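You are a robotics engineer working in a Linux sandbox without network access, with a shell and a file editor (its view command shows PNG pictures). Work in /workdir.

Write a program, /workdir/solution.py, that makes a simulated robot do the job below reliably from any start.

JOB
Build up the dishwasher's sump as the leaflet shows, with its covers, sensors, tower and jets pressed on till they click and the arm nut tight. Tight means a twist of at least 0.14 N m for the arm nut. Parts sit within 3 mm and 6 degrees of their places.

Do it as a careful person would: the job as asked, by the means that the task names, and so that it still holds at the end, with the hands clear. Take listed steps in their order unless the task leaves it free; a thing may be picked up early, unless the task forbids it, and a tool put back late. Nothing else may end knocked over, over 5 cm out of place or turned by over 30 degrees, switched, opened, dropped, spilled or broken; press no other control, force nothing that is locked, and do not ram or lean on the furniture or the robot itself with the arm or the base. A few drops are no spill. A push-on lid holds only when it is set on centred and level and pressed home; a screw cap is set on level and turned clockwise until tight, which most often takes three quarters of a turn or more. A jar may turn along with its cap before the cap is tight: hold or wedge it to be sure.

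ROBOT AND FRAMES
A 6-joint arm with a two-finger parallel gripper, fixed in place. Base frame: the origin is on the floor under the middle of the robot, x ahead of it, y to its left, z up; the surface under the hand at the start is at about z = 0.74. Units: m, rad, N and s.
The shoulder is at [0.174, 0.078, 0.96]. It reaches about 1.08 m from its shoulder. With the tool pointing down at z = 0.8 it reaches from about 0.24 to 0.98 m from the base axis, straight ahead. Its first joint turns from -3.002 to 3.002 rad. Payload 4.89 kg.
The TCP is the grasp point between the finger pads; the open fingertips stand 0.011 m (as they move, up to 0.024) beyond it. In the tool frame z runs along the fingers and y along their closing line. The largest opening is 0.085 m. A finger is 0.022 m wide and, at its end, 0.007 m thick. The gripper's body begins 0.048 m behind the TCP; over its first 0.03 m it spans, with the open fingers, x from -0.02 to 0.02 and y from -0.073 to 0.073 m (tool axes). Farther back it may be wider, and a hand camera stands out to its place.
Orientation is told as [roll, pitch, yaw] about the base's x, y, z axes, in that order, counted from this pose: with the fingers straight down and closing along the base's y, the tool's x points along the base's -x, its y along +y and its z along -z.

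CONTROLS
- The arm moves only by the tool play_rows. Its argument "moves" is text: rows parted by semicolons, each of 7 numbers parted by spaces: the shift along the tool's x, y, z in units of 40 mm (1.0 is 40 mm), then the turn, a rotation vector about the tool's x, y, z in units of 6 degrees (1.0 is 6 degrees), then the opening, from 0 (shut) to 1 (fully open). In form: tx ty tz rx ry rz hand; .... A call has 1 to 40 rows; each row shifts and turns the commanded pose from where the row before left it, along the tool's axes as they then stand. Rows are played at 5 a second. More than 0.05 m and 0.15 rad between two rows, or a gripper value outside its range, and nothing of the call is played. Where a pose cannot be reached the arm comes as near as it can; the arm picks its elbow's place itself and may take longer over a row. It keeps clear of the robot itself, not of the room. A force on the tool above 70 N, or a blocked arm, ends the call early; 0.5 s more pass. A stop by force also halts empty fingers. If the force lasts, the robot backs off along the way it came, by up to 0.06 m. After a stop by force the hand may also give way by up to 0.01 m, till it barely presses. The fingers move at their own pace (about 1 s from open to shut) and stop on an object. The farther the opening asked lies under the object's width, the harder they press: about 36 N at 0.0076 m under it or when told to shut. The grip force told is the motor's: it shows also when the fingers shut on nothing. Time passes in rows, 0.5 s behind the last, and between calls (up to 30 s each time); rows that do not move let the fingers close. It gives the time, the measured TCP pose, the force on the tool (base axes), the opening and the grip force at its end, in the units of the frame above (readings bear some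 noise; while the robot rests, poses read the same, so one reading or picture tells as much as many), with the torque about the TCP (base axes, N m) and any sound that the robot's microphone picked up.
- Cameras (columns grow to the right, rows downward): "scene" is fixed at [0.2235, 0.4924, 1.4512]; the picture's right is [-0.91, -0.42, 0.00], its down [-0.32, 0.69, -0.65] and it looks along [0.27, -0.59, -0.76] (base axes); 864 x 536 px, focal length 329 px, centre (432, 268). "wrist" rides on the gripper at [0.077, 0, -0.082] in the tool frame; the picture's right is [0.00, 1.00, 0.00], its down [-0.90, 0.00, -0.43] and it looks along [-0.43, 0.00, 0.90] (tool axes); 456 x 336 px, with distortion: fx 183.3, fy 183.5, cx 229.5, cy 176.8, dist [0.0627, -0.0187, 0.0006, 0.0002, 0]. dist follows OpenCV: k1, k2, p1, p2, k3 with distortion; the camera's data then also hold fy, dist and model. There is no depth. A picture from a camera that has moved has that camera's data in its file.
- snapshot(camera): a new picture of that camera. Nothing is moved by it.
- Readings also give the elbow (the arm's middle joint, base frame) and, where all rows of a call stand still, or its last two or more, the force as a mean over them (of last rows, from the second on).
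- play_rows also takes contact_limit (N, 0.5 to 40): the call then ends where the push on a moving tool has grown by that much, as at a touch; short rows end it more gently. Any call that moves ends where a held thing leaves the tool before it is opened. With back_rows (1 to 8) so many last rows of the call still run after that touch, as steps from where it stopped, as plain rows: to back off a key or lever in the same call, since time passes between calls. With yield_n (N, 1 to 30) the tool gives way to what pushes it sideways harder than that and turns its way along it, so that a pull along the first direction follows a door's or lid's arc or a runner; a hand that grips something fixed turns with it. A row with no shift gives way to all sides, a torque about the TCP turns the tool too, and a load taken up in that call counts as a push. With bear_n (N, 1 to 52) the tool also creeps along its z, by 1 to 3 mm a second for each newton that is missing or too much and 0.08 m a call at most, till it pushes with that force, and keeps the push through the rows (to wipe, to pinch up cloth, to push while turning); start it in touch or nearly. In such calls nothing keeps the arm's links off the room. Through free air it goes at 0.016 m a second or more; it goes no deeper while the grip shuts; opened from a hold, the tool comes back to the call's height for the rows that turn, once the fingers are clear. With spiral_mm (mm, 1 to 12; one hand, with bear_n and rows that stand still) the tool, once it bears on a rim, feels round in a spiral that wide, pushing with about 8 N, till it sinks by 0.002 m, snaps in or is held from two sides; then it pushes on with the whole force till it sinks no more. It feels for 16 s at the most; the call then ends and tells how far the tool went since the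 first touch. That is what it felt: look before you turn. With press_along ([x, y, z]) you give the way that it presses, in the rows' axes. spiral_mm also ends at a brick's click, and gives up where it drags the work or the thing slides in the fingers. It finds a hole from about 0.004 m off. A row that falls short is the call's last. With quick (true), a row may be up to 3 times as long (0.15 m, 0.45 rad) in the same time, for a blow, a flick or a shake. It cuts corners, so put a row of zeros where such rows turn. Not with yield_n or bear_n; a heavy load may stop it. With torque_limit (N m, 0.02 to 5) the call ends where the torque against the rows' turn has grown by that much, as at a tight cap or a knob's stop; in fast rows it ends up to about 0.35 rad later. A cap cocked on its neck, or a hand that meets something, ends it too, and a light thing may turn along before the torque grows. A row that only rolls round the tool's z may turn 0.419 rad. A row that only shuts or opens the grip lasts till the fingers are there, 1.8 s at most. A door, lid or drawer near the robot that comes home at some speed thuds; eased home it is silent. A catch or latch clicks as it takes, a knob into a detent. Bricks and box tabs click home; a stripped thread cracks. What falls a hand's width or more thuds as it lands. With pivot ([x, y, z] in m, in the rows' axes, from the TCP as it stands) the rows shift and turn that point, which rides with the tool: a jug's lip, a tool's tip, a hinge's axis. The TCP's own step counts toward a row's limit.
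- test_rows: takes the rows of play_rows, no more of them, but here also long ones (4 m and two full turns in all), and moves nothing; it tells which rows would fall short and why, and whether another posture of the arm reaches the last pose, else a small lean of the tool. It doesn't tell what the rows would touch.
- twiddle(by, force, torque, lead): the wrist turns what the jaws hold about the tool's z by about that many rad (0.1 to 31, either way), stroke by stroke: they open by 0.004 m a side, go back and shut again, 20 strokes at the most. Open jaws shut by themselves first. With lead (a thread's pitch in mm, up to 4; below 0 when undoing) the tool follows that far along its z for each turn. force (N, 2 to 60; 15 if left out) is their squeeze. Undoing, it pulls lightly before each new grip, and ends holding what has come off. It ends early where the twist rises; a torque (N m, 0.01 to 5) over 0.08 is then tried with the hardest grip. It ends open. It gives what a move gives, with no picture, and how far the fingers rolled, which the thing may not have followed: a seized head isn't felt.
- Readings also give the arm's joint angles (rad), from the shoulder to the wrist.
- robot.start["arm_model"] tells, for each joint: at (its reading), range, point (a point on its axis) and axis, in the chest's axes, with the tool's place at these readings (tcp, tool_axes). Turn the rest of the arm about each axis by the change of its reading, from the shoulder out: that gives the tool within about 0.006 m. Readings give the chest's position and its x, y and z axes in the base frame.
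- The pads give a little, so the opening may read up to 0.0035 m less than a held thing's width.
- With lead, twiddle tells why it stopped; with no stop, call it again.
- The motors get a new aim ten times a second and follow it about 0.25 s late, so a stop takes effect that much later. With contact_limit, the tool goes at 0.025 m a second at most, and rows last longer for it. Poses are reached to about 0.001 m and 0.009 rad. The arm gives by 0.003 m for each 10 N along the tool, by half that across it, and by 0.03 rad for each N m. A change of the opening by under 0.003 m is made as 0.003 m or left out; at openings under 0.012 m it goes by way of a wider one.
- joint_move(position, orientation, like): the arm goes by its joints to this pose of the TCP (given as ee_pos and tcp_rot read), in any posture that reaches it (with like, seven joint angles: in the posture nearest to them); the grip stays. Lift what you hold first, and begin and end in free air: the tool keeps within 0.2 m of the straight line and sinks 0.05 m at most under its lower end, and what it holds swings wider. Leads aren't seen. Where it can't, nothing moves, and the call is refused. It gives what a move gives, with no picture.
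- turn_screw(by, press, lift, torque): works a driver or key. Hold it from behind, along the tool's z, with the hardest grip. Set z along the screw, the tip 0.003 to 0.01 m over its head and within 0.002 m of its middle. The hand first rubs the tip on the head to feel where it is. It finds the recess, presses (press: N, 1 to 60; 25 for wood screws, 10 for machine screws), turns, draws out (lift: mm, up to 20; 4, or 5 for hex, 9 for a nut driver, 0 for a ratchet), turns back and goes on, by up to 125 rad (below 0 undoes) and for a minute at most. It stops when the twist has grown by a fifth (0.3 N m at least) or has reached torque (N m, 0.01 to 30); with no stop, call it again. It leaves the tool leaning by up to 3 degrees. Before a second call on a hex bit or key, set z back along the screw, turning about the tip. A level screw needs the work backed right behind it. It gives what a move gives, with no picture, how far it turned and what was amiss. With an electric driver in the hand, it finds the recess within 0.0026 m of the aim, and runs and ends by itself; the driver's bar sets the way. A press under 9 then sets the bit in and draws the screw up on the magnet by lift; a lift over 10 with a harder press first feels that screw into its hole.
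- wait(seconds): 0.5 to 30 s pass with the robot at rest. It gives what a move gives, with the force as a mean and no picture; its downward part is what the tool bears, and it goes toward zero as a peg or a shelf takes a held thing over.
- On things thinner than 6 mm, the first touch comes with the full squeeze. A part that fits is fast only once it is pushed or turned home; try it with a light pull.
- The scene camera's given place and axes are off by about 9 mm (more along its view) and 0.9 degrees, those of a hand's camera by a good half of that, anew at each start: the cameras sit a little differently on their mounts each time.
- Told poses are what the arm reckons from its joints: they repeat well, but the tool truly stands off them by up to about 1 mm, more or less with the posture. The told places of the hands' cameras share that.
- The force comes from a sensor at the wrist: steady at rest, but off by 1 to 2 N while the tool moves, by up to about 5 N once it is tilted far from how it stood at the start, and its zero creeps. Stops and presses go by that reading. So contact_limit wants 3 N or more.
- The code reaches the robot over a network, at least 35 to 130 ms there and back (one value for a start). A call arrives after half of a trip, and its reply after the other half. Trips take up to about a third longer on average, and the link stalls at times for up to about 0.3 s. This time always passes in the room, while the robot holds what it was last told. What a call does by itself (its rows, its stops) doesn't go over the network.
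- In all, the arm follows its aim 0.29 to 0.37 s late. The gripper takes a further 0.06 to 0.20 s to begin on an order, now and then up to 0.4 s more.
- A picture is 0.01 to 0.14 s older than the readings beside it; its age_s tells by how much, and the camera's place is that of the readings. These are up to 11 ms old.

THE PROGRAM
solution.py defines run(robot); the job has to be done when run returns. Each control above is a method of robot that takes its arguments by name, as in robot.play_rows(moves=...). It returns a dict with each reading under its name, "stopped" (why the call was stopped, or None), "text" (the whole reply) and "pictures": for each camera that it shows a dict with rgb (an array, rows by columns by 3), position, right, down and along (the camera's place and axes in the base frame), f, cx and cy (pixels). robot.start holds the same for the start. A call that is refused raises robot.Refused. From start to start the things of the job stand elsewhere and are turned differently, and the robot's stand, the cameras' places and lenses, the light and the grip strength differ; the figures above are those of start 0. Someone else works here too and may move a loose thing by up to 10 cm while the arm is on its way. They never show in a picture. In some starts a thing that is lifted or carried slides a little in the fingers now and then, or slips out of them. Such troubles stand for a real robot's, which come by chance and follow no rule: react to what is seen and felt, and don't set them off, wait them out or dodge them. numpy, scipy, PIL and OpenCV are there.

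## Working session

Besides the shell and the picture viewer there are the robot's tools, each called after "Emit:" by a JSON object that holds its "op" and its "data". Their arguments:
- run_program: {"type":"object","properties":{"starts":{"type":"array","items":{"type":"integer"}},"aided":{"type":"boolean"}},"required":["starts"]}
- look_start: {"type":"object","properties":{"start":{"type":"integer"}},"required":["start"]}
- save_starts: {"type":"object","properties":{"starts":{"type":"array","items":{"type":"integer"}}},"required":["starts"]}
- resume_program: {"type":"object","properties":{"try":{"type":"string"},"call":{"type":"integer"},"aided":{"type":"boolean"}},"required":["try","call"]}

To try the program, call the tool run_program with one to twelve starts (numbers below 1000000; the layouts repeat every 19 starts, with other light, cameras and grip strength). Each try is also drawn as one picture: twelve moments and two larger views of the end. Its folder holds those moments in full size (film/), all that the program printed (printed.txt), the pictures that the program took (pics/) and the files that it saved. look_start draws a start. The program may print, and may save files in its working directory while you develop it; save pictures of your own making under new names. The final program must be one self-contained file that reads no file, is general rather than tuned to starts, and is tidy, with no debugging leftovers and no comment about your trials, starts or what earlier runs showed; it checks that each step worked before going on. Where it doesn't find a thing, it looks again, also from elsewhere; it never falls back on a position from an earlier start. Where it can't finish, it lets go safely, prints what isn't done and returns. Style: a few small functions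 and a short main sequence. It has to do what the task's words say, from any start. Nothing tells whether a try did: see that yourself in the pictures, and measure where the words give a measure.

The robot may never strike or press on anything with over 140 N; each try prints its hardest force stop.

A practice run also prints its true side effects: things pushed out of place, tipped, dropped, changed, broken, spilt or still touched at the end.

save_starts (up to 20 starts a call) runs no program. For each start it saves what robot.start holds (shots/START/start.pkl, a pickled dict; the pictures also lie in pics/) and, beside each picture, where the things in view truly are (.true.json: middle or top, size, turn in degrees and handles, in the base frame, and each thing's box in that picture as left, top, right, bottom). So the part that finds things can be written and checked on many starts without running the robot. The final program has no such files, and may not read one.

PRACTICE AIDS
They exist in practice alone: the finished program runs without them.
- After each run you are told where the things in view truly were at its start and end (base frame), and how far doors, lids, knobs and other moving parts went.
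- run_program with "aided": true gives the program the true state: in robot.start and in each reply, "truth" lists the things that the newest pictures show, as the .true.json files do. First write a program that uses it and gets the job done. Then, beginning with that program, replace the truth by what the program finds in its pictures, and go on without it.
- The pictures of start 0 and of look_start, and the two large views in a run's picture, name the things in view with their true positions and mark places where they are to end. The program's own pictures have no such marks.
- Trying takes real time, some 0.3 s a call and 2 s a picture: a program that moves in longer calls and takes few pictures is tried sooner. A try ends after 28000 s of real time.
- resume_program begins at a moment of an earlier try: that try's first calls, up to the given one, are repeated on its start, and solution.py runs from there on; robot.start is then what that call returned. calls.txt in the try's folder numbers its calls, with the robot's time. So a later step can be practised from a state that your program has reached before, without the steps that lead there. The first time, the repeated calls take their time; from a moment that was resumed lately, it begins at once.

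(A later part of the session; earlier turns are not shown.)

```bash
cd /workdir; cat src/0_head.py src/1_shapes.py src/1b_parts.py
```

```text
"""Builds up the dishwasher sump with the wrist camera and the force sensor.

Lengths are in mm with z counted from the table top, angles in degrees. A hand pose is
(x, y, z, yaw, lean): the closing line stays level, and a positive lean raises the camera.
A sixth number, 90 or -90, rolls the hand onto its side, so that the closing line is upright.
"""
from contextlib import suppress
from dataclasses import dataclass, replace
from functools import cached_property, lru_cache
from itertools import product

import cv2
import numpy as np
from scipy.optimize import least_squares
from scipy.spatial.transform import Rotation

TABLE = np.array([0.0, 0.0, 740.0])
SHOULDER = np.array([60.0, 0.0, 220.0])
GIVE = 0.12, 0.4  # mm that the hand is told to go on into a contact for each N, sideways and downwards
FAST, SLOW = 42.0, 12.0  # mm a row
FULL_GAP, PINCH_GAP = 85.0, 41
WOOD = (1.175, 1.0, 0.79)
NUT, SPRAY_ARM, TOWER, JETS = "arm nut", "spray arm", "spray tower", ("first end jet", "second end jet")
CLEAR_MATCH, POOR_MATCH = 0.55, 0.3
ROUND_ABOUT = [(0, 0), (1.7, 0), (-1.7, 0), (0, 1.6), (0, -1.6), (3.4, 0), (-3.4, 0), (5, 0), (-5, 0)]


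class Trouble(Exception):
    """A step did not work out and may be tried anew."""


class Failure(Exception):
    """The job can't be finished."""


# ---------------------------------------------------------------- frames

def frame(x=0.0, y=0.0, z=0.0, yaw=0.0, pitch=0.0):
    c, s, k, t = np.cos(np.radians(yaw)), np.sin(np.radians(yaw)), np.cos(np.radians(pitch)), np.sin(np.radians(pitch))
    return np.array([[c * k, -s, c * t, x], [s * k, c, s * t, y], [-t, 0, k, z], [0, 0, 0, 1]])


def hand_frame(pose):
    tool = frame(*pose[:5]) @ np.diag([-1.0, 1.0, -1.0, 1.0])
    return tool if len(pose) == 5 else tool @ nudged(np.eye(4), np.array([0, 0, 0, -pose[5], 0, 0.0]))


def pose_of(tool):
    """The hand pose of a tool frame."""
    yaw = np.degrees(np.arctan2(-tool[0, 1], tool[1, 1]))
    return np.array([*tool[:3, 3], yaw, np.degrees(np.arctan2(tool[2, 0], -tool[2, 2]))])


def carry(place, points):
    return points @ place[:3, :3].T + place[:3, 3]


def heading(place):
    return np.degrees(np.arctan2(-place[0, 1], place[1, 1]))


def wrap(angle, period=360.0):
    return (angle + period / 2) % period - period / 2


def apart(pose, other):
    return np.abs(np.append(pose[:3] - other[:3], wrap(pose[3:] - other[3:])))


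def raised(pose, z):
    return np.array([*pose[:2], z, *pose[3:]])


# ---------------------------------------------------------------- shapes

def outline(radius, x=0.0, y=0.0, long=0.0, wide=0.0, taper=0.0):
    """Points and outward normals round a rectangle with rounded corners."""
    count = 4 * int(1.85 * np.sqrt(radius))
    turn = (np.arange(count) + 0.5) * 2 * np.pi / max(count, 1)
    normals = [np.c_[np.cos(turn), np.sin(turn)]]
    points = [np.sign(normals[0]) * (long, wide) + radius * normals[0]]
    for axis, (half, other) in enumerate(((long, wide), (wide, long))):
        count = int(min(half / 1.5, 8 + half / 10))
        for sign in (-1, 1):
            run = ((np.arange(count) + 0.5) / max(count, 1) * 2 - 1) * half
            points.append(np.roll(np.c_[run, np.full(count, sign * (other + radius))], axis, 1))
            normals.append(np.roll(np.tile((0, sign), (count, 1)), axis, 1))
    points = np.vstack(points)
    points[:, 1] -= np.sign(points[:, 1]) * taper * np.minimum(abs(points[:, 0]), long)
    return points + (x, y), np.vstack(normals)


def level(points, z):
    return np.c_[points, np.full(len(points), float(z))]


def plan_distance(prisms, points):
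    """Distance, seen from above, of points (..., 1 or prisms, 2) from each prism."""
    _, _, radius, x, y, long, wide, taper = prisms.T
    run = abs(points[..., 0] - x)
    a, b = run - long, abs(points[..., 1] - y) - wide + taper * np.minimum(run, long)
    return np.hypot(np.maximum(a, 0), np.maximum(b, 0)) + np.minimum(np.maximum(a, b), 0) - radius


def prism_distance(prisms, points):
    flat, z = plan_distance(prisms, points[..., None, :2]), points[..., 2:]
    upright = np.maximum(z - prisms[:, 1], prisms[:, 0] - z)
    return np.hypot(np.maximum(flat, 0), np.maximum(upright, 0)) + np.minimum(np.maximum(flat, upright), 0)


class Shape:
    """Upright prisms (bottom, top, *outline), with holes of the same form sunk into them."""

    def __init__(self, prisms, holes=()):
        self.prisms, self.holes = (np.array([(*row, 0, 0, 0, 0, 0)[:8] for row in rows], float).reshape(-1, 8)
                                   for rows in (prisms, holes))
        self.height = self.prisms[:, 1].max()
        self.walls = [(outline(*prism[2:])[0], *prism[:2]) for prism in self.prisms]
        self.corners = np.vstack([level(points, z) for points, *ends in self.walls for z in ends])
        self.radius = np.hypot(*self.corners[:, :2].T).max()
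        self.middle = np.array([0, 0, np.average(self.prisms[:, :2].mean(1), weights=[
            (top - bottom) * cv2.contourArea(cv2.convexHull(rim.astype(np.float32))) for rim, bottom, top in self.walls])])
        points, tangents, probes = [], [], []
        loops = [(prism[i], prism[2:], 0.4, 0.3 - 0.6 * i) for prism in self.prisms for i in (0, 1)]
        loops += [(z, hole[2:], 0, 0.3 if z else -0.3) for hole in self.holes for z in hole[:2] if z in (0, hole[1])]
        for z, size, out, up in loops:
            rim, normals = outline(*size)
            free = prism_distance(self.prisms, level(rim + out * normals, z + up)).min(-1) > 0
            points.append(level(rim, z)[free])
            tangents.append(level(normals[:, ::-1] * (-1, 1), 0)[free])
            probes.append(level(rim + out * normals, z - up if out and z in (0, self.height) else z + up)[free])
        self.points, self.tangents, self.probes = np.vstack(points), np.vstack(tangents), np.vstack(probes)

    def distance(self, points):
        distance = prism_distance(self.prisms, points).min(-1)
        for hole in self.holes:
            distance = np.maximum(distance, -prism_distance((hole + (0, 9, 0, 0, 0, 0, 0, 0))[None], points)[..., 0])
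        return distance

    def rests(self):
        """The ways that it can rest other than upright, as (pitch, height of its origin)."""
        if self.radius > 60:
            return [(180, self.height)]
        profile = [(sign * (r + max(long, wide)), z) for *ends, r, _, _, long, wide, _ in self.prisms for z in ends for sign in (-1, 1)]
        hull, found = cv2.convexHull(np.float32(profile))[:, 0], []
        for a, b in zip(hull, np.roll(hull, -1, 0)):
            pitch = np.degrees(np.arctan2(b[1] - a[1], b[0] - a[0])) if a[1] != b[1] else 180 * (a[1] > 0)
            weight = (self.middle[1:] - a) @ (b - a) / ((b - a) @ (b - a))
            if pitch > 0 and 0 < weight < 1 and np.hypot(*(b - a)) > 0.3 * max(self.height, self.radius):
                found.append((pitch, a @ (np.sin(np.radians(pitch)), -np.cos(np.radians(pitch)))))
        return found

    def hides(self, points, eye):
        """Whether the shape stands between each point and the eye."""
        rays = (eye - points)[:, None]
        ends = (self.prisms[:, :2].T[:, None] - points[:, 2:]) / (rays[..., 2] + 1e-9)
        near, far = np.maximum(ends.min(0), 0), np.minimum(ends.max(0), 1)
        closest = ((self.prisms[:, 3:5] - points[:, None, :2]) * rays[..., :2]).sum(-1) / (rays[..., :2] ** 2).sum(-1)
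        along = np.stack([near, far, np.clip(closest, near, far)])[..., None]
        return ((plan_distance(self.prisms, points[:, None, :2] + along * rays[..., :2]).min(0) < 0) & (near < far)).any(1)

    def edges(self, eye):
        """Points and directions of the edges that the eye sees."""
        points, tangents, probes = [self.points], [self.tangents], [self.probes]
        for rim, bottom, top in self.walls:
            heights = np.linspace(bottom, top, int(min((top - bottom) / 3, 8)) + 2)[1:-1]
            middle, ahead = rim.mean(0), rim.mean(0) - eye[:2]
            if len(heights) and np.hypot(*ahead) > 1.3 * np.hypot(*(rim - middle).T).max():
                bearing = (rim - eye[:2]) @ (-ahead[1], ahead[0]) / ((rim - eye[:2]) @ ahead)
                for side in rim[[bearing.argmin(), bearing.argmax()]]:
                    out = (side - middle) * 0.5 / np.hypot(*(side - middle))
                    points.append(np.c_[np.tile(side, (len(heights), 1)), heights])
                    tangents.append(np.tile((0, 0, 1), (len(heights), 1)))
                    probes.append(points[-1] + (*out, 0))
        seen = ~self.hides(np.vstack(probes), eye)
        return np.vstack(points)[seen], np.vstack(tangents)[seen]


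def finger_reach(gap):
    """How far the fingertips stand beyond the TCP."""
    return np.interp(gap, (0, 20, 40, 60, 85), (24, 24.1, 22.4, 18.7, 11))


def finger_blocks(gap):
    """Convex pieces of both fingers in the tool frame, each as two rectangles (x, inner y, outer y, z)."""
    half, tip = gap / 2, finger_reach(gap)
    pad, base = (11, half, half + 7, tip), (11, half, half + 14, tip - 37)
    joint, palm = (19, half + 6, half + 27, tip - 50), (20, 10, 48 + 0.3 * gap, -58)
    return [np.array([(x * sign, y * side, z) for x, *span, z in piece for sign in (-1, 1) for y in span])
            for side in (-1, 1) for piece in ((pad, base), (base, joint), (joint, palm))]



# ---------------------------------------------------------------- what the leaflet shows

@dataclass(eq=False)
class Thing:
    name: str
    shape: Shape
    colour: str = None
    seat: tuple = None      # where its foot belongs, in the sump's axes
    entry: float = 0.0      # the height at which its foot meets what guides it there
    band: tuple = None      # the fingers take it between these heights, over this width, this far off its middle
    period: int = 0         # it looks the same after this turn; 0 if it is round
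    skews: tuple = None     # the hand's turns against it that give a grip; None for any
    clicks: bool = False
    bare: float = 0.0       # below this height it doesn't have its colour
    propped: float = 0.0    # it may lie this high on a rack
    place: np.ndarray = None
    grip: object = None     # how it is held while it is carried
    fitted: bool = False

    @cached_property
    def inner(self):
        """Points just inside the coloured part of a small thing."""
        points = self.shape.corners[(self.shape.corners[:, 2] >= self.bare) & (self.shape.radius < 30)]
        return (0.7 * points + 0.3 * points.mean(0))[::1 + len(points) // 30] if len(points) else points


def sump():
    prisms = [(0, 7.5, 0, 0, 0, 135, 102.5), (7.5, 20, 30, 2.3, 1.8, 92, 63.5), (20, 55, 33.9, -76), (20, 39, 32.5),
              (20, 32, 35.7), (20, 40, 18.7, 88, -48), (20, 32, 22.5, 88, -48), (20, 40, 12, 100, 30),
              (20, 32, 16.3, 100, 30), (20, 32, 11.8, 5, -72), (20, 32, 7.8, -60, -72), (20, 55, 3.5, 36, 70)]
    holes = [(20, 55, 29.9, -76), (20, 39, 29.1), (20, 40, 16, 88, -48), (20, 40, 9.5, 100, 30),
             (20, 32, 8.6, 5, -72), (20, 32, 4.7, -60, -72)]
    return Thing("sump", Shape(prisms, holes), "dark", period=360)


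def parts():
    """The loose parts in the leaflet's order."""
    blades = [(19, 27.5, 4), (19, 27.5, 0, 0, 0, 13, 1.2), (19, 27.5, 0, 0, 0, 1.2, 13)]
    jet = Shape([(0, 13, 7.5)], [(9, 13, 2.1), (0, 9, 4.3)])
    return [
        Thing("flood float", Shape([(0, 19.3, 20)], [(0, 19.3, 4.5)]), "yellow", (36, 70, 20), 55, (5, 19.3, 40, 0)),
        Thing("drain rotor", Shape([(0, 17, 8), (17, 19, 13.5), *blades]), "white", (88, -48, 20), 40,
              (21.2, 27.5, 26.5, 0), 90, (0, 90, 180, 270), bare=17),
        Thing("check valve", Shape([(0, 26, 8.7)]), "red", (100, 30, 20), 40, (21, 26, 17.4, 0)),
        Thing("float stop", Shape([(0, 14, 8.3)], [(0, 10, 3.8)]), "white", (36, 70, 45), 55, (3, 14, 16.6, 0), clicks=True),
        Thing("drain cover", Shape([(0, 21, 22.5)], [(0, 18, 19)]), "white", (88, -48, 32), 48, (5, 21, 45, 0), clicks=True),
        Thing("valve cap", Shape([(0, 19.7, 16)], [(0, 17, 12.3)]), "black", (100, 30, 32), 46, (5, 19.7, 32, 0), clicks=True),
        Thing("heat probe", Shape([(0, 10, 4.3), (10, 28, 7)]), "green", (-60, -72, 22.3), 32, (14, 28, 14, 0),
              clicks=True, bare=10),
        Thing("soil sensor", Shape([(0, 11, 8), (11, 27.3, 11.3)], [(27, 27.3, 7)]), "orange", (5, -72, 21), 32,
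              (14, 27.3, 22.6, 0), clicks=True),
        Thing("diverter gear", Shape([(0, 9, 9.6)], [(0, 9, 4)]), "black", (0, 0, 20), 41, (2, 9, 19, 0)),
        Thing("diverter disc", Shape([(0, 4, 27.5), (4, 14, 7.8)], [(1, 4, 5.8, 18), (1, 4, 5.8, -11.6, 13.8), (1, 14, 3.3)]),
              "blue", (0, 0, 29), 41, (6, 14, 15.8, 0), 360),
        Thing("spray tower", Shape([(0, 17.5, 36.5), (17.5, 22, 17.2), (22, 56, 12.75), (56, 88.4, 5.75)]), "grey",
              (0, 0, 32), 44, (32, 56, 25.5, 0), clicks=True),
        Thing("fine filter", Shape([(0, 49, 29)], [(2, 49, 25.8)]), "dark", (-76, 0, 20), 55, (37, 49, 58, 0)),
        Thing("flat screen", Shape([(0, 2, 0, 0, 0, 75, 43), (2, 13, 33.5, -34), (2, 13, 17.2, 42)],
                                   [(1, 13, 30, -34), (1, 13, 13.3, 42)]), "grey", (-42, 0, 55), 121,
              (4, 13, 67, -34), 360, propped=8),
        Thing("coarse filter", Shape([(0, 26, 24), (26, 29, 29), (29, 43.5, 0, 0, 0, 23, 3)], [(28, 29, 22.5)]), "blue",
              (-76, 0, 43), 69, (32, 43.5, 6, 0), 180, (0, 180)),
        Thing("arm bearing", Shape([(0, 6, 12.8)], [(0, 6, 6.3)]), "white", (0, 0, 88), 121, (1.5, 6, 25.6, 0)),
        Thing("spray arm", Shape([(0, 16.3, 21.7), (0, 14, 10, 0, 0, 130, 8, 0.05), (14, 22, 4, 122), (14, 22, 4, -122)],
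                                 [(0, 16.3, 6.5)]), "white", (0, 0, 94), 121, (3, 16.3, 43.6, 0), 180, (0, 15, -15, 180, 165, 195)),
        Thing("arm nut", Shape([(0, 15.3, 14.8)], [(0, 12, 6.2)]), "black", (0, 0, 120.5), 121, (3, 15.3, 29.8, 0)),
        Thing("first end jet", jet, "red", (122, 0, 108.3), 116, (3, 13, 15, 0), clicks=True),
        Thing("second end jet", jet, "red", (-122, 0, 108.3), 116, (3, 13, 15, 0), clicks=True),
    ]


def tray():
    return Thing("tray", Shape([(0, 12, 13, 0, 0, 137, 117)], [(4, 12, 10.5, 0, 0, 137, 117)]), "pale blue", period=180)


def holders():
    """The two sockets that one of the trays has, in that tray's axes."""
    return Thing("holders", Shape([(4, 15, 7.8, -55, -93), (4, 15, 11.8, -55, -35)],
                                  [(4, 15, 4.7, -55, -93), (4, 15, 8.6, -55, -35)]))
```

```bash
cd /workdir; cat src/2_vision.py src/2b_search.py
```

```text
# ---------------------------------------------------------------- pictures

# Bounds on warmth and on magenta, as shares of the brightness, and on the brightness against the picture's.
COLOURS = {
    "red": ((0.2, 1), (0.17, 1), (0, 9)),
    "orange": ((0.185, 0.5), (-0.07, 0.14), (0, 9)),
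    "yellow": ((0.15, 0.5), (-0.4, -0.09), (0, 9)),
    "green": ((-0.2, 0.14), (-1, -0.11), (0, 9)),
    "blue": ((-1, -0.17), (0.02, 1), (0, 9)),
    "pale blue": ((-0.19, -0.05), (-0.05, 0.05), (0.2, 9)),
    "white": ((-0.045, 0.06), (-0.06, 0.05), (0.55, 9)),
    "grey": ((-0.055, 0.06), (-0.06, 0.05), (0.4, 1.6)),
    "dark": ((-0.11, 0.06), (-0.06, 0.06), (-1, 0.78)),
    "black": ((-0.07, 0.09), (-0.06, 0.06), (-1, 0.55)),
}


def sample(image, pixels):
    flat = np.asarray(pixels, np.float32).reshape(-1, pixels.shape[-2], 2)
    values = cv2.remap(image, flat, None, cv2.INTER_LINEAR)
    return values.reshape(pixels.shape[:-1] + image.shape[2:])


class View:
    """A wrist picture, enlarged twice, with its edges and the place that it was taken from."""

    def __init__(self, picture, tool, gap, mount, gain):
        self.lens = np.array([picture["f"], picture["fy"]]) * 2, np.array([picture["cx"], picture["cy"]]) * 2 + 0.5
        self.dist, self.tool = picture["dist"], tool
        self.axes = np.array([picture["right"], picture["down"], picture["along"]]).T
        self.mount(mount)
        self.rgb = cv2.GaussianBlur(cv2.resize(picture["rgb"].astype(np.float32), None, fx=2, fy=2,
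                                               interpolation=cv2.INTER_CUBIC), (0, 0), 1.0)
        mixed = cv2.transform(self.rgb, np.array([[0.4, 0.4, 0.3], [0.8, -0.8, 0], [0.5, 0.5, -1.0]], np.float32))
        gx, gy = cv2.Sobel(mixed, -1, 1, 0, scale=0.25), cv2.Sobel(mixed, -1, 0, 1, scale=0.25)
        total = np.ones((1, 3), np.float32)
        xx, xy, yy = (cv2.transform(product, total) for product in (gx * gx, gx * gy, gy * gy))
        self.slope = cv2.merge([xx, xy, yy])
        power = cv2.magnitude(xx - yy, 2 * xy) + 1e-3
        faint = (1.2 + 0.02 * cv2.blur(np.ascontiguousarray(mixed[..., 0]), (9, 9))) ** 2
        weight = power / ((power + faint) * cv2.dilate(power, np.ones((5, 5))))
        self.lines = cv2.merge([(xx - yy) * weight, 2 * xy * weight])
        self.soft_lines = cv2.GaussianBlur(self.lines, (0, 0), 1.5)
        self.free = np.zeros(self.rgb.shape[:2], np.uint8)
        self.free[5:-30, 5:-5] = 1
        for block in finger_blocks(gap):
            self.cover(carry(tool, block))
        self.balance(gain)

    def balance(self, gain):
        red, green, blue = cv2.split(self.rgb * gain.astype(np.float32))
        light = red + green + blue + 30
        usual = np.percentile(light[self.free > 0][::16], 70)
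        self.tones = (red - blue) / light, (red + blue - 2 * green) / light, light / usual
        self.tints = {}

    def tint(self, colour):
        """How well each pixel has the colour, from 0 to 1."""
        if colour not in self.tints:
            inside = [np.minimum(tone - low, high - tone) / soft
                      for tone, (low, high), soft in zip(self.tones, COLOURS[colour], (0.03, 0.03, 0.25))]
            self.tints[colour] = np.clip(np.min(inside, 0) + 0.5, 0, 1).astype(np.float32)
        return self.tints[colour]

    def mount(self, error):
        """Corrects the camera's place on the hand by a shift and a turn in the tool's axes."""
        self.eye = carry(self.tool, error[:3] + (77, 0, -81.5))
        self.turn = Rotation.from_rotvec(self.tool[:3, :3] @ error[3:], degrees=True).as_matrix() @ self.axes

    def project(self, points):
        local = (points - self.eye) @ self.turn
        flat = local[..., :2] / np.maximum(local[..., 2:], 1)
        k1, k2, p1, p2, _ = self.dist
        square = np.minimum((flat ** 2).sum(-1, keepdims=True), 3)
        bent = flat * (1 + (k1 + k2 * square) * square + 2 * (flat @ (p2, p1))[..., None]) + square * (p2, p1)
        return np.clip(bent * self.lens[0] + self.lens[1], -3e4, 3e4)

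    def cover(self, points):
        hull = cv2.convexHull(self.project(points).astype(np.int32))
        cv2.fillConvexPoly(self.free, hull, 0)
        cv2.polylines(self.free, [hull], True, 0, 9)

    def shows(self, points):
        return sample(self.free, self.project(points)) > 0

    def edges(self, shape, place):
        """The shape's edge points in this picture, their pixels and the edges' normals there."""
        points, tangents = shape.edges(carry(np.linalg.inv(place), self.eye))
        points = carry(place, points)
        pixels = self.project(points)
        along = self.project(points + 0.5 * tangents @ place[:3, :3].T) - pixels
        normals = along[:, ::-1] * (-1, 1) / (np.hypot(*along.T)[:, None] + 1e-9)
        seen = sample(self.free, pixels) > 0
        return points[seen], pixels[seen], normals[seen], len(seen)


def doubled(normals):
    return np.c_[normals[:, 0] ** 2 - normals[:, 1] ** 2, 2 * normals[:, 0] * normals[:, 1]]


def agreement(views, shape, place):
    """How well the shape's edges lie on those of the pictures (0 to 1), and the share of them in sight."""
    total, count, share = 0.0, 0, 0.0
    for view in views:
        points, pixels, normals, of = view.edges(shape, place)
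        if len(points):
            total += (sample(view.lines, pixels) * doubled(normals)).sum()
            count, share = count + len(points), max(share, len(points) / of)
    return total / (count + 8), share


def scan(views, thing, place, span, step, axes=np.eye(3)[:2]):
    """The score and the place of the best shift of the thing along the axes, on a grid, by edges and colour."""
    ticks = np.arange(-(span // step), span // step + 1) * step
    shifts = np.stack(np.meshgrid(*[ticks] * len(axes)), -1).reshape(-1, len(axes))
    total, count, inner = np.zeros(len(shifts)), 0, carry(place, thing.inner)

    def moved(points):
        pixels = view.project(points)
        return pixels + np.tensordot(shifts, np.array([view.project(points + axis) - pixels for axis in axes]), 1)

    for view in views:
        points, _, normals, _ = view.edges(thing.shape, place)
        if len(points):
            few = slice(None, None, 1 + len(points) // 200)
            total += sample(view.soft_lines, moved(points[few])).reshape(len(shifts), -1) @ doubled(normals[few]).ravel()
            count += len(points[few])
            if len(inner):
                total += 0.3 * len(points[few]) * sample(view.tint(thing.colour), moved(inner)).mean(1)
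    return total.max() / (count + 8), nudged(place, np.append(shifts[total.argmax()] @ axes, np.zeros(3)))


def edge_offsets(view, pixels, normals, span):
    """For each pixel, the way along its normal to the nearest clear edge, and how much that edge counts."""
    ticks = np.arange(-span - 0.5, span + 0.6, 0.5)
    across = np.c_[normals[:, 0] ** 2, 2 * normals[:, 0] * normals[:, 1], normals[:, 1] ** 2]
    slope = (sample(view.slope, pixels[:, None] + ticks[:, None] * normals[:, None]) * across[:, None]).sum(-1)
    slope = np.sqrt(np.maximum(slope, 0))
    slope = slope[:, :-2] + 2 * slope[:, 1:-1] + slope[:, 2:]
    before, here, after = slope[:, :-2], slope[:, 1:-1], slope[:, 2:]
    peaks = (here >= before) * (here > after) * np.sqrt(here) * np.exp(-0.5 * (ticks[2:-2] / span) ** 2)
    at = np.arange(len(pixels)), peaks.argmax(1)
    offsets = ticks[2:-2][at[1]] + 0.25 * (after[at] - before[at]) / np.maximum(2 * here[at] - before[at] - after[at], 1e-6)
    offsets = np.clip(offsets, -span, span)
    clear = (sample(view.lines, pixels + offsets[:, None] * normals) * doubled(normals)).sum(1)
    return offsets, np.maximum(clear, 0) ** 2 * (peaks[at] > 0)


def nudged(place, change):
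    """The place after a shift (mm) and a turn about its own origin (degrees), both in the table's axes."""
    moved = place.copy()
    moved[:3, :3] = Rotation.from_rotvec(change[3:], degrees=True).as_matrix() @ place[:3, :3]
    moved[:3, 3] += change[:3]
    return moved


def change_between(start, end):
    """The shift and the turn that lead from one frame to the other, in the first one's axes."""
    move = np.linalg.inv(start) @ end
    return np.append(move[:3, 3], Rotation.from_matrix(move[:3, :3]).as_rotvec(degrees=True))


SLIDE, SLIDE_AND_TURN = np.eye(6)[[0, 1]], np.eye(6)[[0, 1, 5]]


def refine(views, shape, place, ways, mount=None):
    """Fits the shape's edges by moving it in the given ways; with a mount, that is fitted too, in place."""
    for span in (5, 4, 3, 3):
        rates, offsets, weights = [], [], []
        for view in views:
            points, pixels, normals, _ = view.edges(shape, place)
            if len(points) < 4:
                continue
            moved = [view.project(points + way[:3] + np.cross(np.radians(way[3:]), points - place[:3, 3])) for way in ways]
            if mount is not None:
                for way in np.eye(6):
                    view.mount(mount + way)
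                    moved.append(view.project(points))
                view.mount(mount)
            rates.append(((np.array(moved) - pixels) * normals).sum(-1).T)
            offset, weight = edge_offsets(view, pixels, normals, span)
            offsets.append(offset)
            weights.append(weight)
        if not rates:
            break
        rates, offsets, weights = np.vstack(rates), np.concatenate(offsets), np.concatenate(weights)
        change = np.zeros(rates.shape[1])
        for _ in range(4):
            weighted = rates.T * weights / (1 + ((offsets - rates @ change) / (0.3 * span)) ** 2)
            change = np.linalg.solve(weighted @ rates + 0.3 * np.eye(len(change)), weighted @ offsets)
        place = nudged(place, change[:len(ways)] @ ways)
        if mount is not None:
            mount += change[len(ways):]
            for view in views:
                view.mount(mount)
    return place


def turned(place, yaw):
    return nudged(place, np.array([0, 0, 0, 0, 0, yaw], float))


def calibrate(views, thing, guess):
    """The camera's error on its mount and the shape's place, from pictures taken with the hand turned apart."""
    shape = thing.shape
    points, targets = shape.corners[::10], []
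    for view in views:
        tries = [scan([view], thing, nudged(guess, np.array([0, 0, z, 0, 0, yaw])), 27, 1.5)
                 for yaw in (-3, -1, 1, 3) for z in (-8, -4, 0, 4, 8)]
        seen = max(tries, key=lambda found: found[0])[1]
        targets.append(view.project(carry(refine([view], shape, refine([view], shape, seen, np.eye(6)), np.eye(6)), points)))

    def misfit(unknown):
        for view in views:
            view.mount(unknown[3:])
        moved = carry(nudged(guess, unknown[:3] @ SLIDE_AND_TURN), points)
        return np.append([view.project(moved) - target for view, target in zip(views, targets)], unknown[6:] * 3)

    unknown = least_squares(misfit, np.zeros(9), loss="soft_l1").x
    misfit(unknown)
    mount = unknown[3:]
    return refine(views, shape, nudged(guess, unknown[:3] @ SLIDE_AND_TURN), SLIDE_AND_TURN, mount), mount



# ---------------------------------------------------------------- finding things

def tilt(place):
    return np.degrees(np.arccos(np.clip(place[2, 2], -1, 1)))


def middle(thing, place=None):
    return carry(thing.place if place is None else place, thing.shape.middle)


def top_of(thing):
    return carry(thing.place, thing.shape.corners)[:, 2].max()


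def distance(things, points):
    """Distance of each point from the nearest of the things and the table."""
    nearest = points[..., 2]
    for thing in things:
        nearest = np.minimum(nearest, thing.shape.distance(carry(np.linalg.inv(thing.place), points)))
    return nearest


def floor(things, point):
    """The height of the surface that a thing at this point stands on; thin walls don't count."""
    heights = np.arange(0, 130, 0.5)
    columns = np.array([level(np.tile(point[:2] + shift, (len(heights), 1)), 0) + np.outer(heights, (0, 0, 1))
                        for shift in ((3, 3), (-3, -3), (3, -3), (-3, 3))])
    return ((distance(things, columns) < 0.01) * heights).max(1).min()


def overlaps(thing, place, others):
    """Whether the thing at this place would share its room with one of the others."""
    core = carry(place, thing.shape.middle + 0.5 * (thing.shape.corners[::3] - thing.shape.middle))
    return any((prism_distance(other.shape.prisms, carry(np.linalg.inv(other.place), core)).min(-1) < 0).mean() > 0.2
               for other in others)


def colour_match(views, thing, place):
    """How much more the thing's outline is filled with its colour than what lies round it."""
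    inside, outside = [np.zeros(3)], [np.zeros(1)]
    for view in views:
        blocks = [view.project(carry(place, np.vstack([level(rim, bottom), level(rim, top)])))
                  for rim, bottom, top in thing.shape.walls if bottom >= thing.bare]
        pixels = np.vstack(blocks)
        low, high = np.maximum(pixels.min(0) - 8, 0).astype(int), np.maximum(pixels.max(0) + 8, 0).astype(int)
        window = np.s_[low[1]:high[1], low[0]:high[0]]
        free, tint = view.free[window], view.tint(thing.colour)[window]
        if free.any():
            mask = np.zeros_like(free)
            for block in blocks:
                cv2.fillConvexPoly(mask, cv2.convexHull((block - low).round().astype(np.int32)), 1)
            inside.append(tint[mask * free > 0])
            outside.append(tint[(cv2.dilate(mask, np.ones((13, 13))) - cv2.dilate(mask, np.ones((5, 5)))) * free > 0])
    return np.concatenate(inside).mean() - 0.7 * np.concatenate(outside).mean()


def match(views, thing, place):
    """How well the thing at this place explains the pictures; edges and colour both have to fit."""
    edges, share = agreement(views, thing.shape, place)
    return np.sqrt(max(edges, 0) * max(colour_match(views, thing, place), 0)) * min(1, 2 * share)


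def colour_plan(views, colour, grid):
    """How much the points of the grid have the colour in the pictures that show them."""
    pixels = [view.project(grid) for view in views]
    seen = np.array([sample(view.free, at) for view, at in zip(views, pixels)])
    return ((seen * [sample(view.tint(colour), at) for view, at in zip(views, pixels)]).sum(0) + 0.01) / (seen.sum(0) + 0.03)


def proposals(views, thing, box, others, count):
    """The places in the box (low corner, high corner) where most of the thing's colour is, clear of the others."""
    shape = thing.shape
    step = float(np.clip(shape.radius / 12, 2, 5))
    grid = np.stack(np.meshgrid(*[np.arange(low, high, step) for low, high in zip(*box)], [3]), -1)[:, :, 0]
    plans = [colour_plan(views, thing.colour, grid + (0, 0, z)) for z in (shape.middle[2], shape.height)[:1 + (shape.radius < 30)]]
    for plan, other in product(plans, others):
        rim = cv2.convexHull(((carry(other.place, other.shape.corners)[:, :2] - box[0]) / step).astype(np.int32))
        cv2.fillConvexPoly(plan, rim, 0)
    span = np.arange(-int(shape.radius / step + 5), int(shape.radius / step + 6)) * step
    patch = np.stack(np.meshgrid(span, span, [0]), -1)[:, :, 0]
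    tries, scores = list(product(np.arange(0, 180, 4) if shape.radius > 60 else [0], plans)), []
    for yaw, plan in tries:
        off = plan_distance(shape.prisms, carry(frame(yaw=-yaw), patch)[..., None, :2]).min(-1)
        inner, ring = off < 0, (off > step) & (off < 4 * step)
        scores.append(cv2.filter2D(plan, -1, inner / inner.sum() - 0.9 * ring / ring.sum()))
    best, which, found = np.max(scores, 0), np.argmax(scores, 0), []
    least = max(0.08, 0.3 * best.max())
    while len(found) < count and best.max() > least:
        at = np.unravel_index(best.argmax(), best.shape)
        found.append(frame(*grid[at][:2], 0, tries[which[at]][0]))
        best[np.hypot(*(grid - grid[at])[..., :2].transpose(2, 0, 1)) < np.clip(1.5 * shape.radius, 15, 100)] = 0
    return found


def set_down(thing, point, ground, yaw, pitch=0.0, height=0.0):
    """The thing's place with its middle over the point."""
    place = frame(0, 0, floor(ground, point) + height, yaw, pitch)
    place[:2, 3] = point[:2] - middle(thing, place)[:2]
    return place


def snug(views, thing, places, ground, span):
    """The best fit of the thing near any of the places, at rest on the ground, and its score."""
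    step = 1.0 if span < 15 else 2.0
    tries = sorted((scan(views, thing, place, span, step) for place in places), key=lambda found: -found[0])
    fits = []
    for _, place in tries[:2]:
        start = min(places, key=lambda start: np.abs(start - place)[:3, :3].sum())
        sink = floor(ground, middle(thing, place)) - floor(ground, middle(thing, start))
        if sink:
            place = scan(views, thing, nudged(place, np.eye(6)[2] * sink), 6, 1)[1]
        place = refine(views, thing.shape, place, SLIDE_AND_TURN if thing.period or tilt(place) > 1 else SLIDE)
        fits.append((match(views, thing, place), place))
    return max(fits, key=lambda fit: fit[0])


def in_sight(views, thing, place):
    return [view for view in views if view.shows(carry(place, thing.shape.corners)).mean() > 0.3]


def best_fit(views, thing, guess, ground, span, enough=CLEAR_MATCH):
    """The thing's score and place near the guess: upright if that fits well, else in the best of its rests."""
    point, wide = guess[:3, 3], thing.shape.radius > 60
    sight = in_sight(views, thing, guess)
    yaws = heading(guess) + (np.add.outer((0, 180), (-3, 0, 3)).ravel() if wide else np.arange(0, max(thing.period, 1), 15))
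    start = set_down(thing, point, ground, 0)
    fits = [snug(sight, thing, [turned(frame(z=lift) @ start, yaw) for yaw in yaws], ground, span)
            for lift in {0, thing.propped}]
    if thing.seat and max(score for score, _ in fits) < enough:
        for pitch, height in thing.shape.rests():
            start = set_down(thing, point, ground, 0, pitch, height)
            turns = yaws if pitch == 180 else range(0, 360, 15)
            score, place = snug(sight, thing, [frame(*point, yaw) @ frame(*-point) @ start for yaw in turns], ground, span)
            fits.append((score - (0.1 if pitch == 180 else 0.04), place))
    return max(fits, key=lambda fit: fit[0])


def search(views, thing, box, ground, others):
    """Scores and places, the best first, of what looks like the thing in the box."""
    span = 22 if thing.shape.radius > 28 else 12

    def promise(guess):
        place = set_down(thing, guess[:3, 3], ground, heading(guess))
        return scan(in_sight(views, thing, place), thing, place, span, 2)[0]

    guesses = sorted(proposals(views, thing, box, others, 4 if thing.shape.radius > 60 else 16), key=promise)[-4:]
    fits = [best_fit(views, thing, guess, ground, span) for guess in guesses]
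    return sorted((fit for fit in fits if not overlaps(thing, fit[1], others)), key=lambda fit: -fit[0])
```

```bash
cd /workdir; cat src/3_arm.py src/4_plan.py src/5_cell.py
```

```text
# ---------------------------------------------------------------- arm

def posture(pose):
    """How far the arm is stretched (1 is the most that is used), its first and last joint, and its wrist's housings."""
    tool = hand_frame(pose)
    along = tool[:3, 2]
    wrist = tool[:3, 3] - 242 * along - SHOULDER
    first = np.arctan2(wrist[1], wrist[0]) - np.arcsin(134 / np.hypot(*wrist[:2]))
    side = np.array([-np.sin(first), np.cos(first), 0])
    out = np.array([-along[2] * side[1], along[2] * side[0], along[0] * side[1] - along[1] * side[0]])
    out = out / np.linalg.norm(out) if len(pose) == 5 else np.array([0, 0, -1.0])
    last = np.arctan2(out @ tool[:3, 1], -out @ tool[:3, 0])
    housings = np.array([wrist, wrist - 100 * out, wrist - 100 * out - 134 * side])
    return np.linalg.norm(housings[2]) / 803, np.degrees(first), np.degrees(last), housings + SHOULDER


def fifth_joint(pose):
    return 90.0 if len(pose) == 5 else wrap(pose[3] + pose[5] - posture(pose)[1] - 90)


def reachable(pose):
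    stretch, _, last, _ = posture(pose)
    return stretch <= 1 and abs(last) <= 166 and (len(pose) == 5 or 25 < abs(fifth_joint(pose)) < 145)


def within_reach(pose):
    """The pose, drawn towards the robot as far as the arm needs it."""
    pose = np.array(pose, float)
    while posture(pose)[0] > 1.005:
        pose[:2] *= 0.997
    return pose


class Arm:
    def __init__(self, robot):
        self.robot = robot
        self.opening, self.clicked, self.popped = FULL_GAP, False, False
        self.read(robot.start)
        self.aim, self.unloaded = self.tool, self.force

    def read(self, reply):
        self.tool = np.eye(4)
        self.tool[:3, :3] = Rotation.from_euler("xyz", reply["tcp_rot"]).as_matrix() * (-1, 1, -1)
        self.tool[:3, 3] = np.array(reply["ee_pos"]) * 1000 - TABLE
        self.pose = pose_of(self.tool)
        self.gap = reply["finger_gap"] * 1000
        self.force, self.twist = np.array(reply["force"]), reply["wrist_torque"][2]
        self.joints = np.degrees(reply["joint angles"])
        self.stopped = reply["stopped"]
        heard = reply["text"].partition("heard")[2]
        self.popped |= "pop" in heard
        self.clicked = "snap" in heard or "click" in heard or self.clicked and "pop" not in heard

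    def play(self, rows, **options):
        """Plays rows of (shift in mm, turn in degrees, opening in mm); tells whether all were played."""
        for batch in np.split(np.array(rows, float), range(40, len(rows), 40)):
            moves = ";".join(" ".join(f"{value:.5f}" for value in row) for row in batch / (40, 40, 40, 6, 6, 6, FULL_GAP))
            self.read(self.robot.play_rows(moves=moves, **options))
            for row in batch:
                self.aim = self.aim @ nudged(np.eye(4), row[:6])
            if self.stopped or "bear_n" in options:
                self.aim = self.tool
            if self.stopped and "left the tool" in self.stopped:
                raise Trouble("it slipped out of the fingers")
            if self.stopped:
                return False
        return True

    def rows_through(self, legs):
        """Rows along straight legs (pose, mm a row), turning the way that the last joint allows."""
        rows, tool, start, roll = [], self.aim, pose_of(self.aim), self.joints[0] - self.joints[-1]
        for pose, step in legs:
            _, first, last, _ = posture(pose)
            way = pose - start
            way[3] = first - last - roll + wrap(way[3] - (first - last - roll))
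            count = int(max(1, np.ceil(np.linalg.norm(way[:3]) / step), np.ceil(np.hypot(*way[3:]) / 8.2)))
            for i in range(1, count + 1):
                between = hand_frame(within_reach(start + way * i / count))
                rows.append([*change_between(tool, between), self.opening])
                tool = between
            start, roll = pose, first - last
        return rows

    def move(self, *legs):
        """Moves through free air and comes to rest. The aim is drawn towards the readings, which wander round it."""
        if not self.play(self.rows_through(legs) + [self.row()]):
            raise Trouble(f"a move ended early: {self.stopped}")
        self.aim = self.aim @ nudged(np.eye(4), 0.3 * change_between(self.aim, self.tool))
        self.unloaded = self.force

    def swing(self, pose):
        """Goes by the joints to the pose; with the hand on its side, the wrist's housings stay on top."""
        _, first, last, _ = posture(pose)
        second, third = self.joints[[1, 3]]
        like = np.radians([first, second, 0, third, second + third - 90 * (len(pose) > 5), fifth_joint(pose), last])
        tool = hand_frame(pose)
        turn = Rotation.from_matrix(tool[:3, :3] * (-1, 1, -1)).as_euler("xyz")
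        self.read(self.robot.joint_move(position=((tool[:3, 3] + TABLE) / 1000).tolist(), orientation=turn.tolist(), like=like.tolist()))
        print("  swung", np.degrees(like).round(), self.joints.round(), change_between(tool, self.tool).round(1))  # dev
        self.aim = tool

    def glide(self, pose, step, **options):
        """Goes straight to a pose that is turned as the hand is; tells whether it got there."""
        way = change_between(self.aim, hand_frame(pose))
        count = int(np.linalg.norm(way[:3]) / step) + 1
        return self.play([[*way / count, self.opening]] * count + [self.row()], **options)

    def row(self, shift=(0, 0, 0), roll=0.0):
        return [*shift @ self.tool[:3, :3], 0, 0, roll, self.opening]

    def feel_down(self, pose, force=5.0):
        """Goes straight over the pose and slowly down to it; tells whether it touched something on the way."""
        legs = [(raised(pose, max(self.pose[2] - 1, pose[2])), 4), (pose, 4)]
        touched = not self.play(self.rows_through(legs), contact_limit=force)
        if touched and "row's line" in self.stopped:
            self.aim = hand_frame(raised(pose, self.pose[2]))
        return touched

    def load(self):
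        return self.force - self.unloaded

    def sink(self, depth):
        """The shift that goes this much deeper into a contact without the arm's give pushing it outwards."""
        return -depth * np.array([*0.06 * self.pose[:2] / np.hypot(*self.pose[:2]), 1])

    def bear(self, push, roll=0.0):
        """Takes one step towards pressing straight down with that force."""
        load = self.load()
        shift = load * (GIVE[0], GIVE[0], 0) + self.sink(min(push - load[2], 13) * GIVE[1])
        return self.play([self.row(shift / 3, roll / 3)] * 3)

    def press(self, push):
        """Presses down until that force is reached or something clicks, then eases off."""
        for _ in range(7):
            if self.clicked or self.load()[2] > push - 3 or not self.bear(push):
                break
        self.ease()

    def ease(self):
        if np.linalg.norm(self.load()) > 5:
            self.bear(2)

    def grip(self, opening):
        self.opening = float(np.clip(opening, 0, FULL_GAP))
        self.play([self.row()])


# ---------------------------------------------------------------- choosing a grip

@dataclass
class Grip:
    pose: np.ndarray        # of the hand as it shuts
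    width: float            # of the part between the fingers
    opening: float          # on the way down
    hold: np.ndarray        # the part's place in the tool frame
    goal: np.ndarray        # where the part is carried to
    home: bool              # whether that is its seat


@lru_cache
def hand_balls(gap):
    """Balls (x, y, z, radius) in the tool frame that fill the hand."""
    balls = [(x, y, -48, 0) for x in (-20, -7, 7, 20) for y in (-20, -7, 7, 20)]
    balls += [(0, 0, -105, 44), (0, 0, -150, 46), (86, 0, -91, 22), (58, 0, -100, 22), (-47, 0, -102, 24)]
    for i, block in enumerate(finger_blocks(gap)):
        low, high, counts = block[0:4], block[4:8], (9, 3, 11) if i % 3 == 0 else (5, 3, 4)
        for x, y, z in product(*(np.linspace(0, 1, count) for count in counts)):
            balls.append((*np.outer((1 - x, x), (1 - y, y)).ravel() @ (low + z * (high - low)), 1.5 * (i % 3 > 0)))
    return np.array(balls)


def clearance(things, pose, gap):
    """The room between the hand and the things, a little generous from above."""
    balls = hand_balls(gap)
    centres = np.vstack([carry(hand_frame(pose), balls[:, :3]), posture(pose)[3]]) + (0, 0, 1.5)
    radii = np.append(balls[:, 3], (62, 62, 66))
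    room = (centres[:, 2] - radii).min()
    for thing in things:
        local = carry(np.linalg.inv(thing.place), centres)
        near = (np.hypot(*local[:, :2].T) - radii < thing.shape.radius + 6) & (local[:, 2] - radii < thing.shape.height + 6)
        if near.any():
            room = min(room, (thing.shape.distance(local[near]) - radii[near]).min())
    return room


def tightness(room):
    return max(0.0, 2.8 - room) ** 2 + 0.3 * max(0.0, 5 - room) + 40 * (room < 0.4)


def cheapest(options, extra):
    """Of options (cost, ...), the least total and its outcome, where extra tells (further cost, outcome) for one."""
    best = np.inf, None
    for cost, *option in sorted(options, key=lambda option: option[0]):
        if cost >= best[0]:
            break
        more, outcome = extra(*option)
        if cost + more < best[0]:
            best = cost + more, outcome
    return best


def grip_pose(part, yaw, lean, share, offset):
    """The hand's pose with that share of the part's band on the pads, so far off their middle, and the width there."""
    bottom, top, width, aside = part.band
    turn, length = hand_frame((0, 0, 0, yaw, lean))[:3, :3], share * (top - bottom)
    along = abs(turn[:, 2] @ part.place[:3, 2])
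    depth = length / 2 * along + 4.5 * (1 - along ** 2)
    centre = carry(part.place, np.array([aside, 0, top - length / 2]))
    if abs(turn[:, 1] @ part.place[:3, 2]) > 0.5:
        span = (carry(part.place, part.shape.corners) - centre) @ turn[:, 1]
        centre, width = centre + turn[:, 1] * (span.max() + span.min()) / 2, np.ptp(span)
    return np.array([*centre - turn @ (offset, 0, finger_reach(width) - depth), yaw, lean]), width


def grip_options(part, arm, avoid):
    """Ways to take the part, as (cost, yaw, lean, share, offset); a lying part may also be taken by its ends."""
    upright, lying = tilt(part.place) < 20, 20 < tilt(part.place) < 160
    skews = (0, 180) if lying else part.skews or range(0, 360, 15)
    ways = list(product(skews, range(-40, 41, 10) if upright else range(-45, 61, 5))) + [(90, 0), (-90, 0)] * int(lying)
    for (skew, lean), share, offset in product(ways, (1, 0.7, 0.45), (0, 3.5, -3.5, 7, -7)):
        yaw = wrap(skew + heading(part.place) * (lying or bool(part.skews)))
        cost = abs(wrap(yaw - arm.pose[3])) / 90 + abs(yaw) / 180 + abs(offset) * 0.4 + (1 - share) * 6
        cost += max(0.1 * lean, -0.2 * lean) * upright + 6 * sum(abs(wrap(yaw - tried, 180)) < 20 for tried in avoid)
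        yield cost, yaw, lean, share, offset


def choose_grip(part, arm, things, goals, avoid):
    """The best way to take the part and set it at one of the goals (cost, place, home), clear of the things."""
    known = {}

    def set_down_cost(pose, gap, goal, home):
        if not reachable(pose) or not -46 < pose[4] < 61:
            return np.inf, None
        key = tuple(pose.round(1))
        if key not in known:
            known[key] = tightness(clearance(things, pose, gap))
        return known[key], (goal, home)

    def grip_cost(yaw, lean, share, offset):
        pose, width = grip_pose(part, yaw, lean, share, offset)
        narrow, wide = round(width + 6), min(round(width + 13), FULL_GAP)
        if narrow > FULL_GAP or not reachable(pose) or not reachable(raised(pose, pose[2] + 60)):
            return np.inf, None
        tight = tightness(clearance(things + [part], pose, narrow))
        if tight > 40:
            return np.inf, None
        hold, options = np.linalg.inv(hand_frame(pose)) @ part.place, []
        for cost, goal, home in goals:
            tool, screwed = goal @ np.linalg.inv(hold), home and part.name == NUT
            if abs(tool[2, 1]) < 0.02 and not (screwed and (lean or offset)):
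                put = pose_of(tool)
                roll = abs(posture(put)[2] + 150) / 30 if screwed else abs(wrap(put[3] - yaw)) / 120 + abs(put[3]) / 240
                options.append((cost + roll, put, narrow, goal, home))
        cost, outcome = cheapest(options, set_down_cost)
        roomy = tightness(clearance(things + [part], pose, wide)) < tight + 1.5
        return tight + cost + 1.5 * (not roomy), outcome and Grip(pose, width, wide if roomy else narrow, hold, *outcome)

    return cheapest(grip_options(part, arm, avoid), grip_cost)[1]


# ---------------------------------------------------------------- the work place

class Cell:
    """The arm, its camera and what is known of the things on the table."""

    def __init__(self, robot):
        self.robot, self.arm = robot, Arm(robot)
        self.mount, self.gain = np.zeros(6), np.ones(3)
        self.sump, self.parts = sump(), parts()
        self.trays, self.fixtures, self.leaflet, self.held = [], [], None, None
        self.skew = 0.0  # of the spray arm against the sump

    def standing(self, but=None):
        """All that stands on the table at a known place."""
        return [thing for thing in [self.sump, *self.trays, *self.fixtures, *self.parts]
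                if thing.place is not None and thing not in (but, self.held)]

    def ground(self):
        return [self.sump, *self.trays, *(part for part in self.parts if part.fitted)]

    def seat_of(self, part, turn=0.0):
        return self.sump.place @ frame(yaw=self.skew * (part.name in JETS)) @ frame(*part.seat, turn)

    def look(self):
        picture = self.robot.snapshot(camera="wrist")["pictures"]["wrist"]
        return View(picture, self.arm.tool, self.arm.gap, self.mount, self.gain)

    def part(self, name):
        return next(part for part in self.parts if part.name == name)

    def safe_height(self, pose):
        """The height at which the hand and its load pass over all that stands on the way to the pose."""
        arm, load, way = self.arm, self.held, np.linspace(self.arm.pose, pose, 25)
        balls = np.vstack([hand_balls(round(gap))[::2] for gap in (arm.gap, arm.opening)]
                          + ([level(carry(load.grip.hold, load.shape.corners), 0)] if load else []))
        points = np.array([carry(hand_frame((0, 0, 0, 0, lean)), balls[:, :3]) for lean in way[::6, 4]])
        sweep, drop = np.hypot(points[..., 0], points[..., 1]) + balls[:, 3] + 40, balls[:, 3] - points[..., 2]
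        height = 32 + drop.max()
        for thing in self.standing():
            corners = carry(thing.place, thing.shape.corners)
            away = np.hypot(*(way[:, :2] - corners.mean(0)[:2]).T).min() - np.hypot(*(corners - corners.mean(0))[:, :2].T).max()
            height = max(height, corners[:, 2].max() + drop[sweep > away].max(initial=-np.inf))
        return height + 12

    def travel(self, pose):
        """Goes to the pose over all that stands by the way; with a load it stays that high above it."""
        arm, height = self.arm, self.safe_height(pose)
        if not self.held and apart(pose, arm.pose)[[0, 1, 3, 4]].max() < 4:
            return arm.move((pose, SLOW))
        legs = [(raised(arm.pose, min(height, arm.pose[2] + 24)), SLOW), (raised(arm.pose, height), FAST)]
        legs = legs * int(arm.pose[2] < height) + [(raised(pose, max(height, pose[2])), FAST)]
        arm.move(*legs, *[(pose, SLOW)] * int(pose[2] < height and not self.held))

    def look_at(self, x, y, yaw, back):
        """A picture with the fingers pointing at this place from so far, leaning as far as the reach asks."""
        self.arm.opening = FULL_GAP
        poses = [np.array([*carry(frame(x, y, 0, yaw, -lean), np.array([0, 0, back])), yaw, -lean]) for lean in range(0, 31, 5)]
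        self.travel(next(filter(reachable, poses), within_reach(poses[-1])))
        return self.look()

    def box(self):
        """The corners of the stretch of table where parts may be."""
        middles = np.array([tray.place[:2, 3] for tray in self.trays])
        return np.array([middles.min(0) - (280, 320), middles.max(0) + (175, 320)])

    def identify(self, views, part, box, least=POOR_MATCH):
        """Gives the part the place in the box that looks most like it; tells whether there is one."""
        others = [thing for thing in self.standing(part) if thing in self.parts]
        fits = [(score, place) for score, place in search(views, part, box, self.ground(), others)
                if score > least and distance([self.leaflet], middle(part, place) + (0, 0, 20)) > 0]
        part.place = fits[0][1] if fits else None
        print("  identify", part.name, [(round(s, 2), p[:3, 3].round().tolist(), round(tilt(p))) for s, p in fits])  # dev
        return bool(fits)


def find_sump(views, thing, near):
    places = [frame(near[0] + x, near[1] + y, 0, yaw) for x in (-70, 0, 70) for y in (-70, 0, 70) for yaw in range(0, 360, 6)]
    best = max((scan(views, thing, place, 39, 3) for place in places), key=lambda found: found[0])[1]
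    return refine(views, thing.shape, best, SLIDE_AND_TURN)


def find_trays(cell):
    """Finds both trays from high up; returns the pictures."""
    views = []
    for x, y in ((600, 220), (560, 0), (560, 440), (450, 220)):
        cell.arm.move((np.array([x, y, 360, 0, -12.0]), FAST))
        views.append(cell.look())
        table = np.median(views[0].rgb[10:150].reshape(-1, 3), 0) / WOOD
        views[-1].balance(table.mean() / table)
        cell.trays = []
        for _ in range(2):
            fits = search(views, tray(), np.array([(350, -550), (1100, 950)]), [], cell.trays)
            if fits and fits[0][0] > POOR_MATCH:
                cell.trays.append(replace(tray(), place=fits[0][1]))
        if len(cell.trays) == 2:
            return views
    raise Trouble("the trays were not found")


def calibrate_on_sump(cell, guess):
    """Fits the camera's mount and white balance to the sump, from four sides; tells whether the sump was there."""
    views = []
    for x, y, yaw in ((0, 10, 90), (20, 70, 0), (20, -70, 0), (0, -10, -90)):
        cell.arm.move((np.array([guess[0, 3] + x, guess[1, 3] + y, 140, yaw, 0]), FAST))
        views.append(cell.look())
    cell.sump.place, cell.mount = calibrate(views, cell.sump, guess)
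    deck = carry(cell.sump.place, level(np.array(list(product(range(-90, 70, 8), (-52, 48, 55, 80)))), 20))
    grey = np.median(np.vstack([sample(view.rgb, view.project(deck))[view.shows(deck)] for view in views]), 0)
    cell.gain = grey.mean() / grey
    print("  calibrated", cell.mount.round(2), cell.sump.place[:2, 3].round(1), heading(cell.sump.place).round(1), [round(agreement([v], cell.sump.shape, cell.sump.place)[0], 2) for v in views])  # dev
    return min(agreement([view], cell.sump.shape, cell.sump.place)[0] for view in views) > 0.25


def tray_views(cell):
    views, between = [], np.mean([tray.place[:2, 3] for tray in cell.trays], 0)
    for tray in sorted(cell.trays, key=lambda tray: -tray.place[1, 3]):
        x, y = tray.place[:2, 3]
        out = np.sign(y - between[1])
        views += [cell.look_at(x + dx, y + out * dy, 0, 165) for dx, dy in ((-60, -60), (40, 20), (-40, 170))]
    return views


def survey(cell):
    """Finds the trays, the sump, the leaflet and the loose parts."""
    for _ in range(3):
        views = find_trays(cell)
        between = np.mean([tray.place[:2, 3] for tray in cell.trays], 0)
        if calibrate_on_sump(cell, find_sump(views, cell.sump, between - (30, 0))):
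            break
    else:
        raise Trouble("the sump was not found")
    wall = Shape([(0, 310, 0, 50, 0, 50, abs(cell.trays[0].place[1, 3] - between[1]))])
    cell.leaflet = Thing("leaflet", wall, place=frame(between[0] + 172, between[1], 0, 0, 15))
    views = tray_views(cell)
    for tray in cell.trays:
        tray.place = refine(views, tray.shape, scan(views, tray, tray.place, 20, 2)[1], SLIDE_AND_TURN)
    sockets = holders()
    sockets.place = max((turned(tray.place, yaw) for tray in cell.trays for yaw in (0, 180)),
                        key=lambda place: agreement(views, sockets.shape, place)[0])
    cell.fixtures = [sockets]
    print("  trays", [(t.place[:2, 3].round(1).tolist(), round(heading(t.place), 1)) for t in cell.trays + [sockets]])  # dev
    identify_all(cell, views)


def identify_all(cell, views):
    """Places first the parts that are plain to see, the large before the small, and then the rest."""
    for least, part in product((0.45, POOR_MATCH), sorted(cell.parts, key=lambda part: -part.shape.radius)):
        if part.place is None:
            cell.identify(views, part, cell.box(), least)
```

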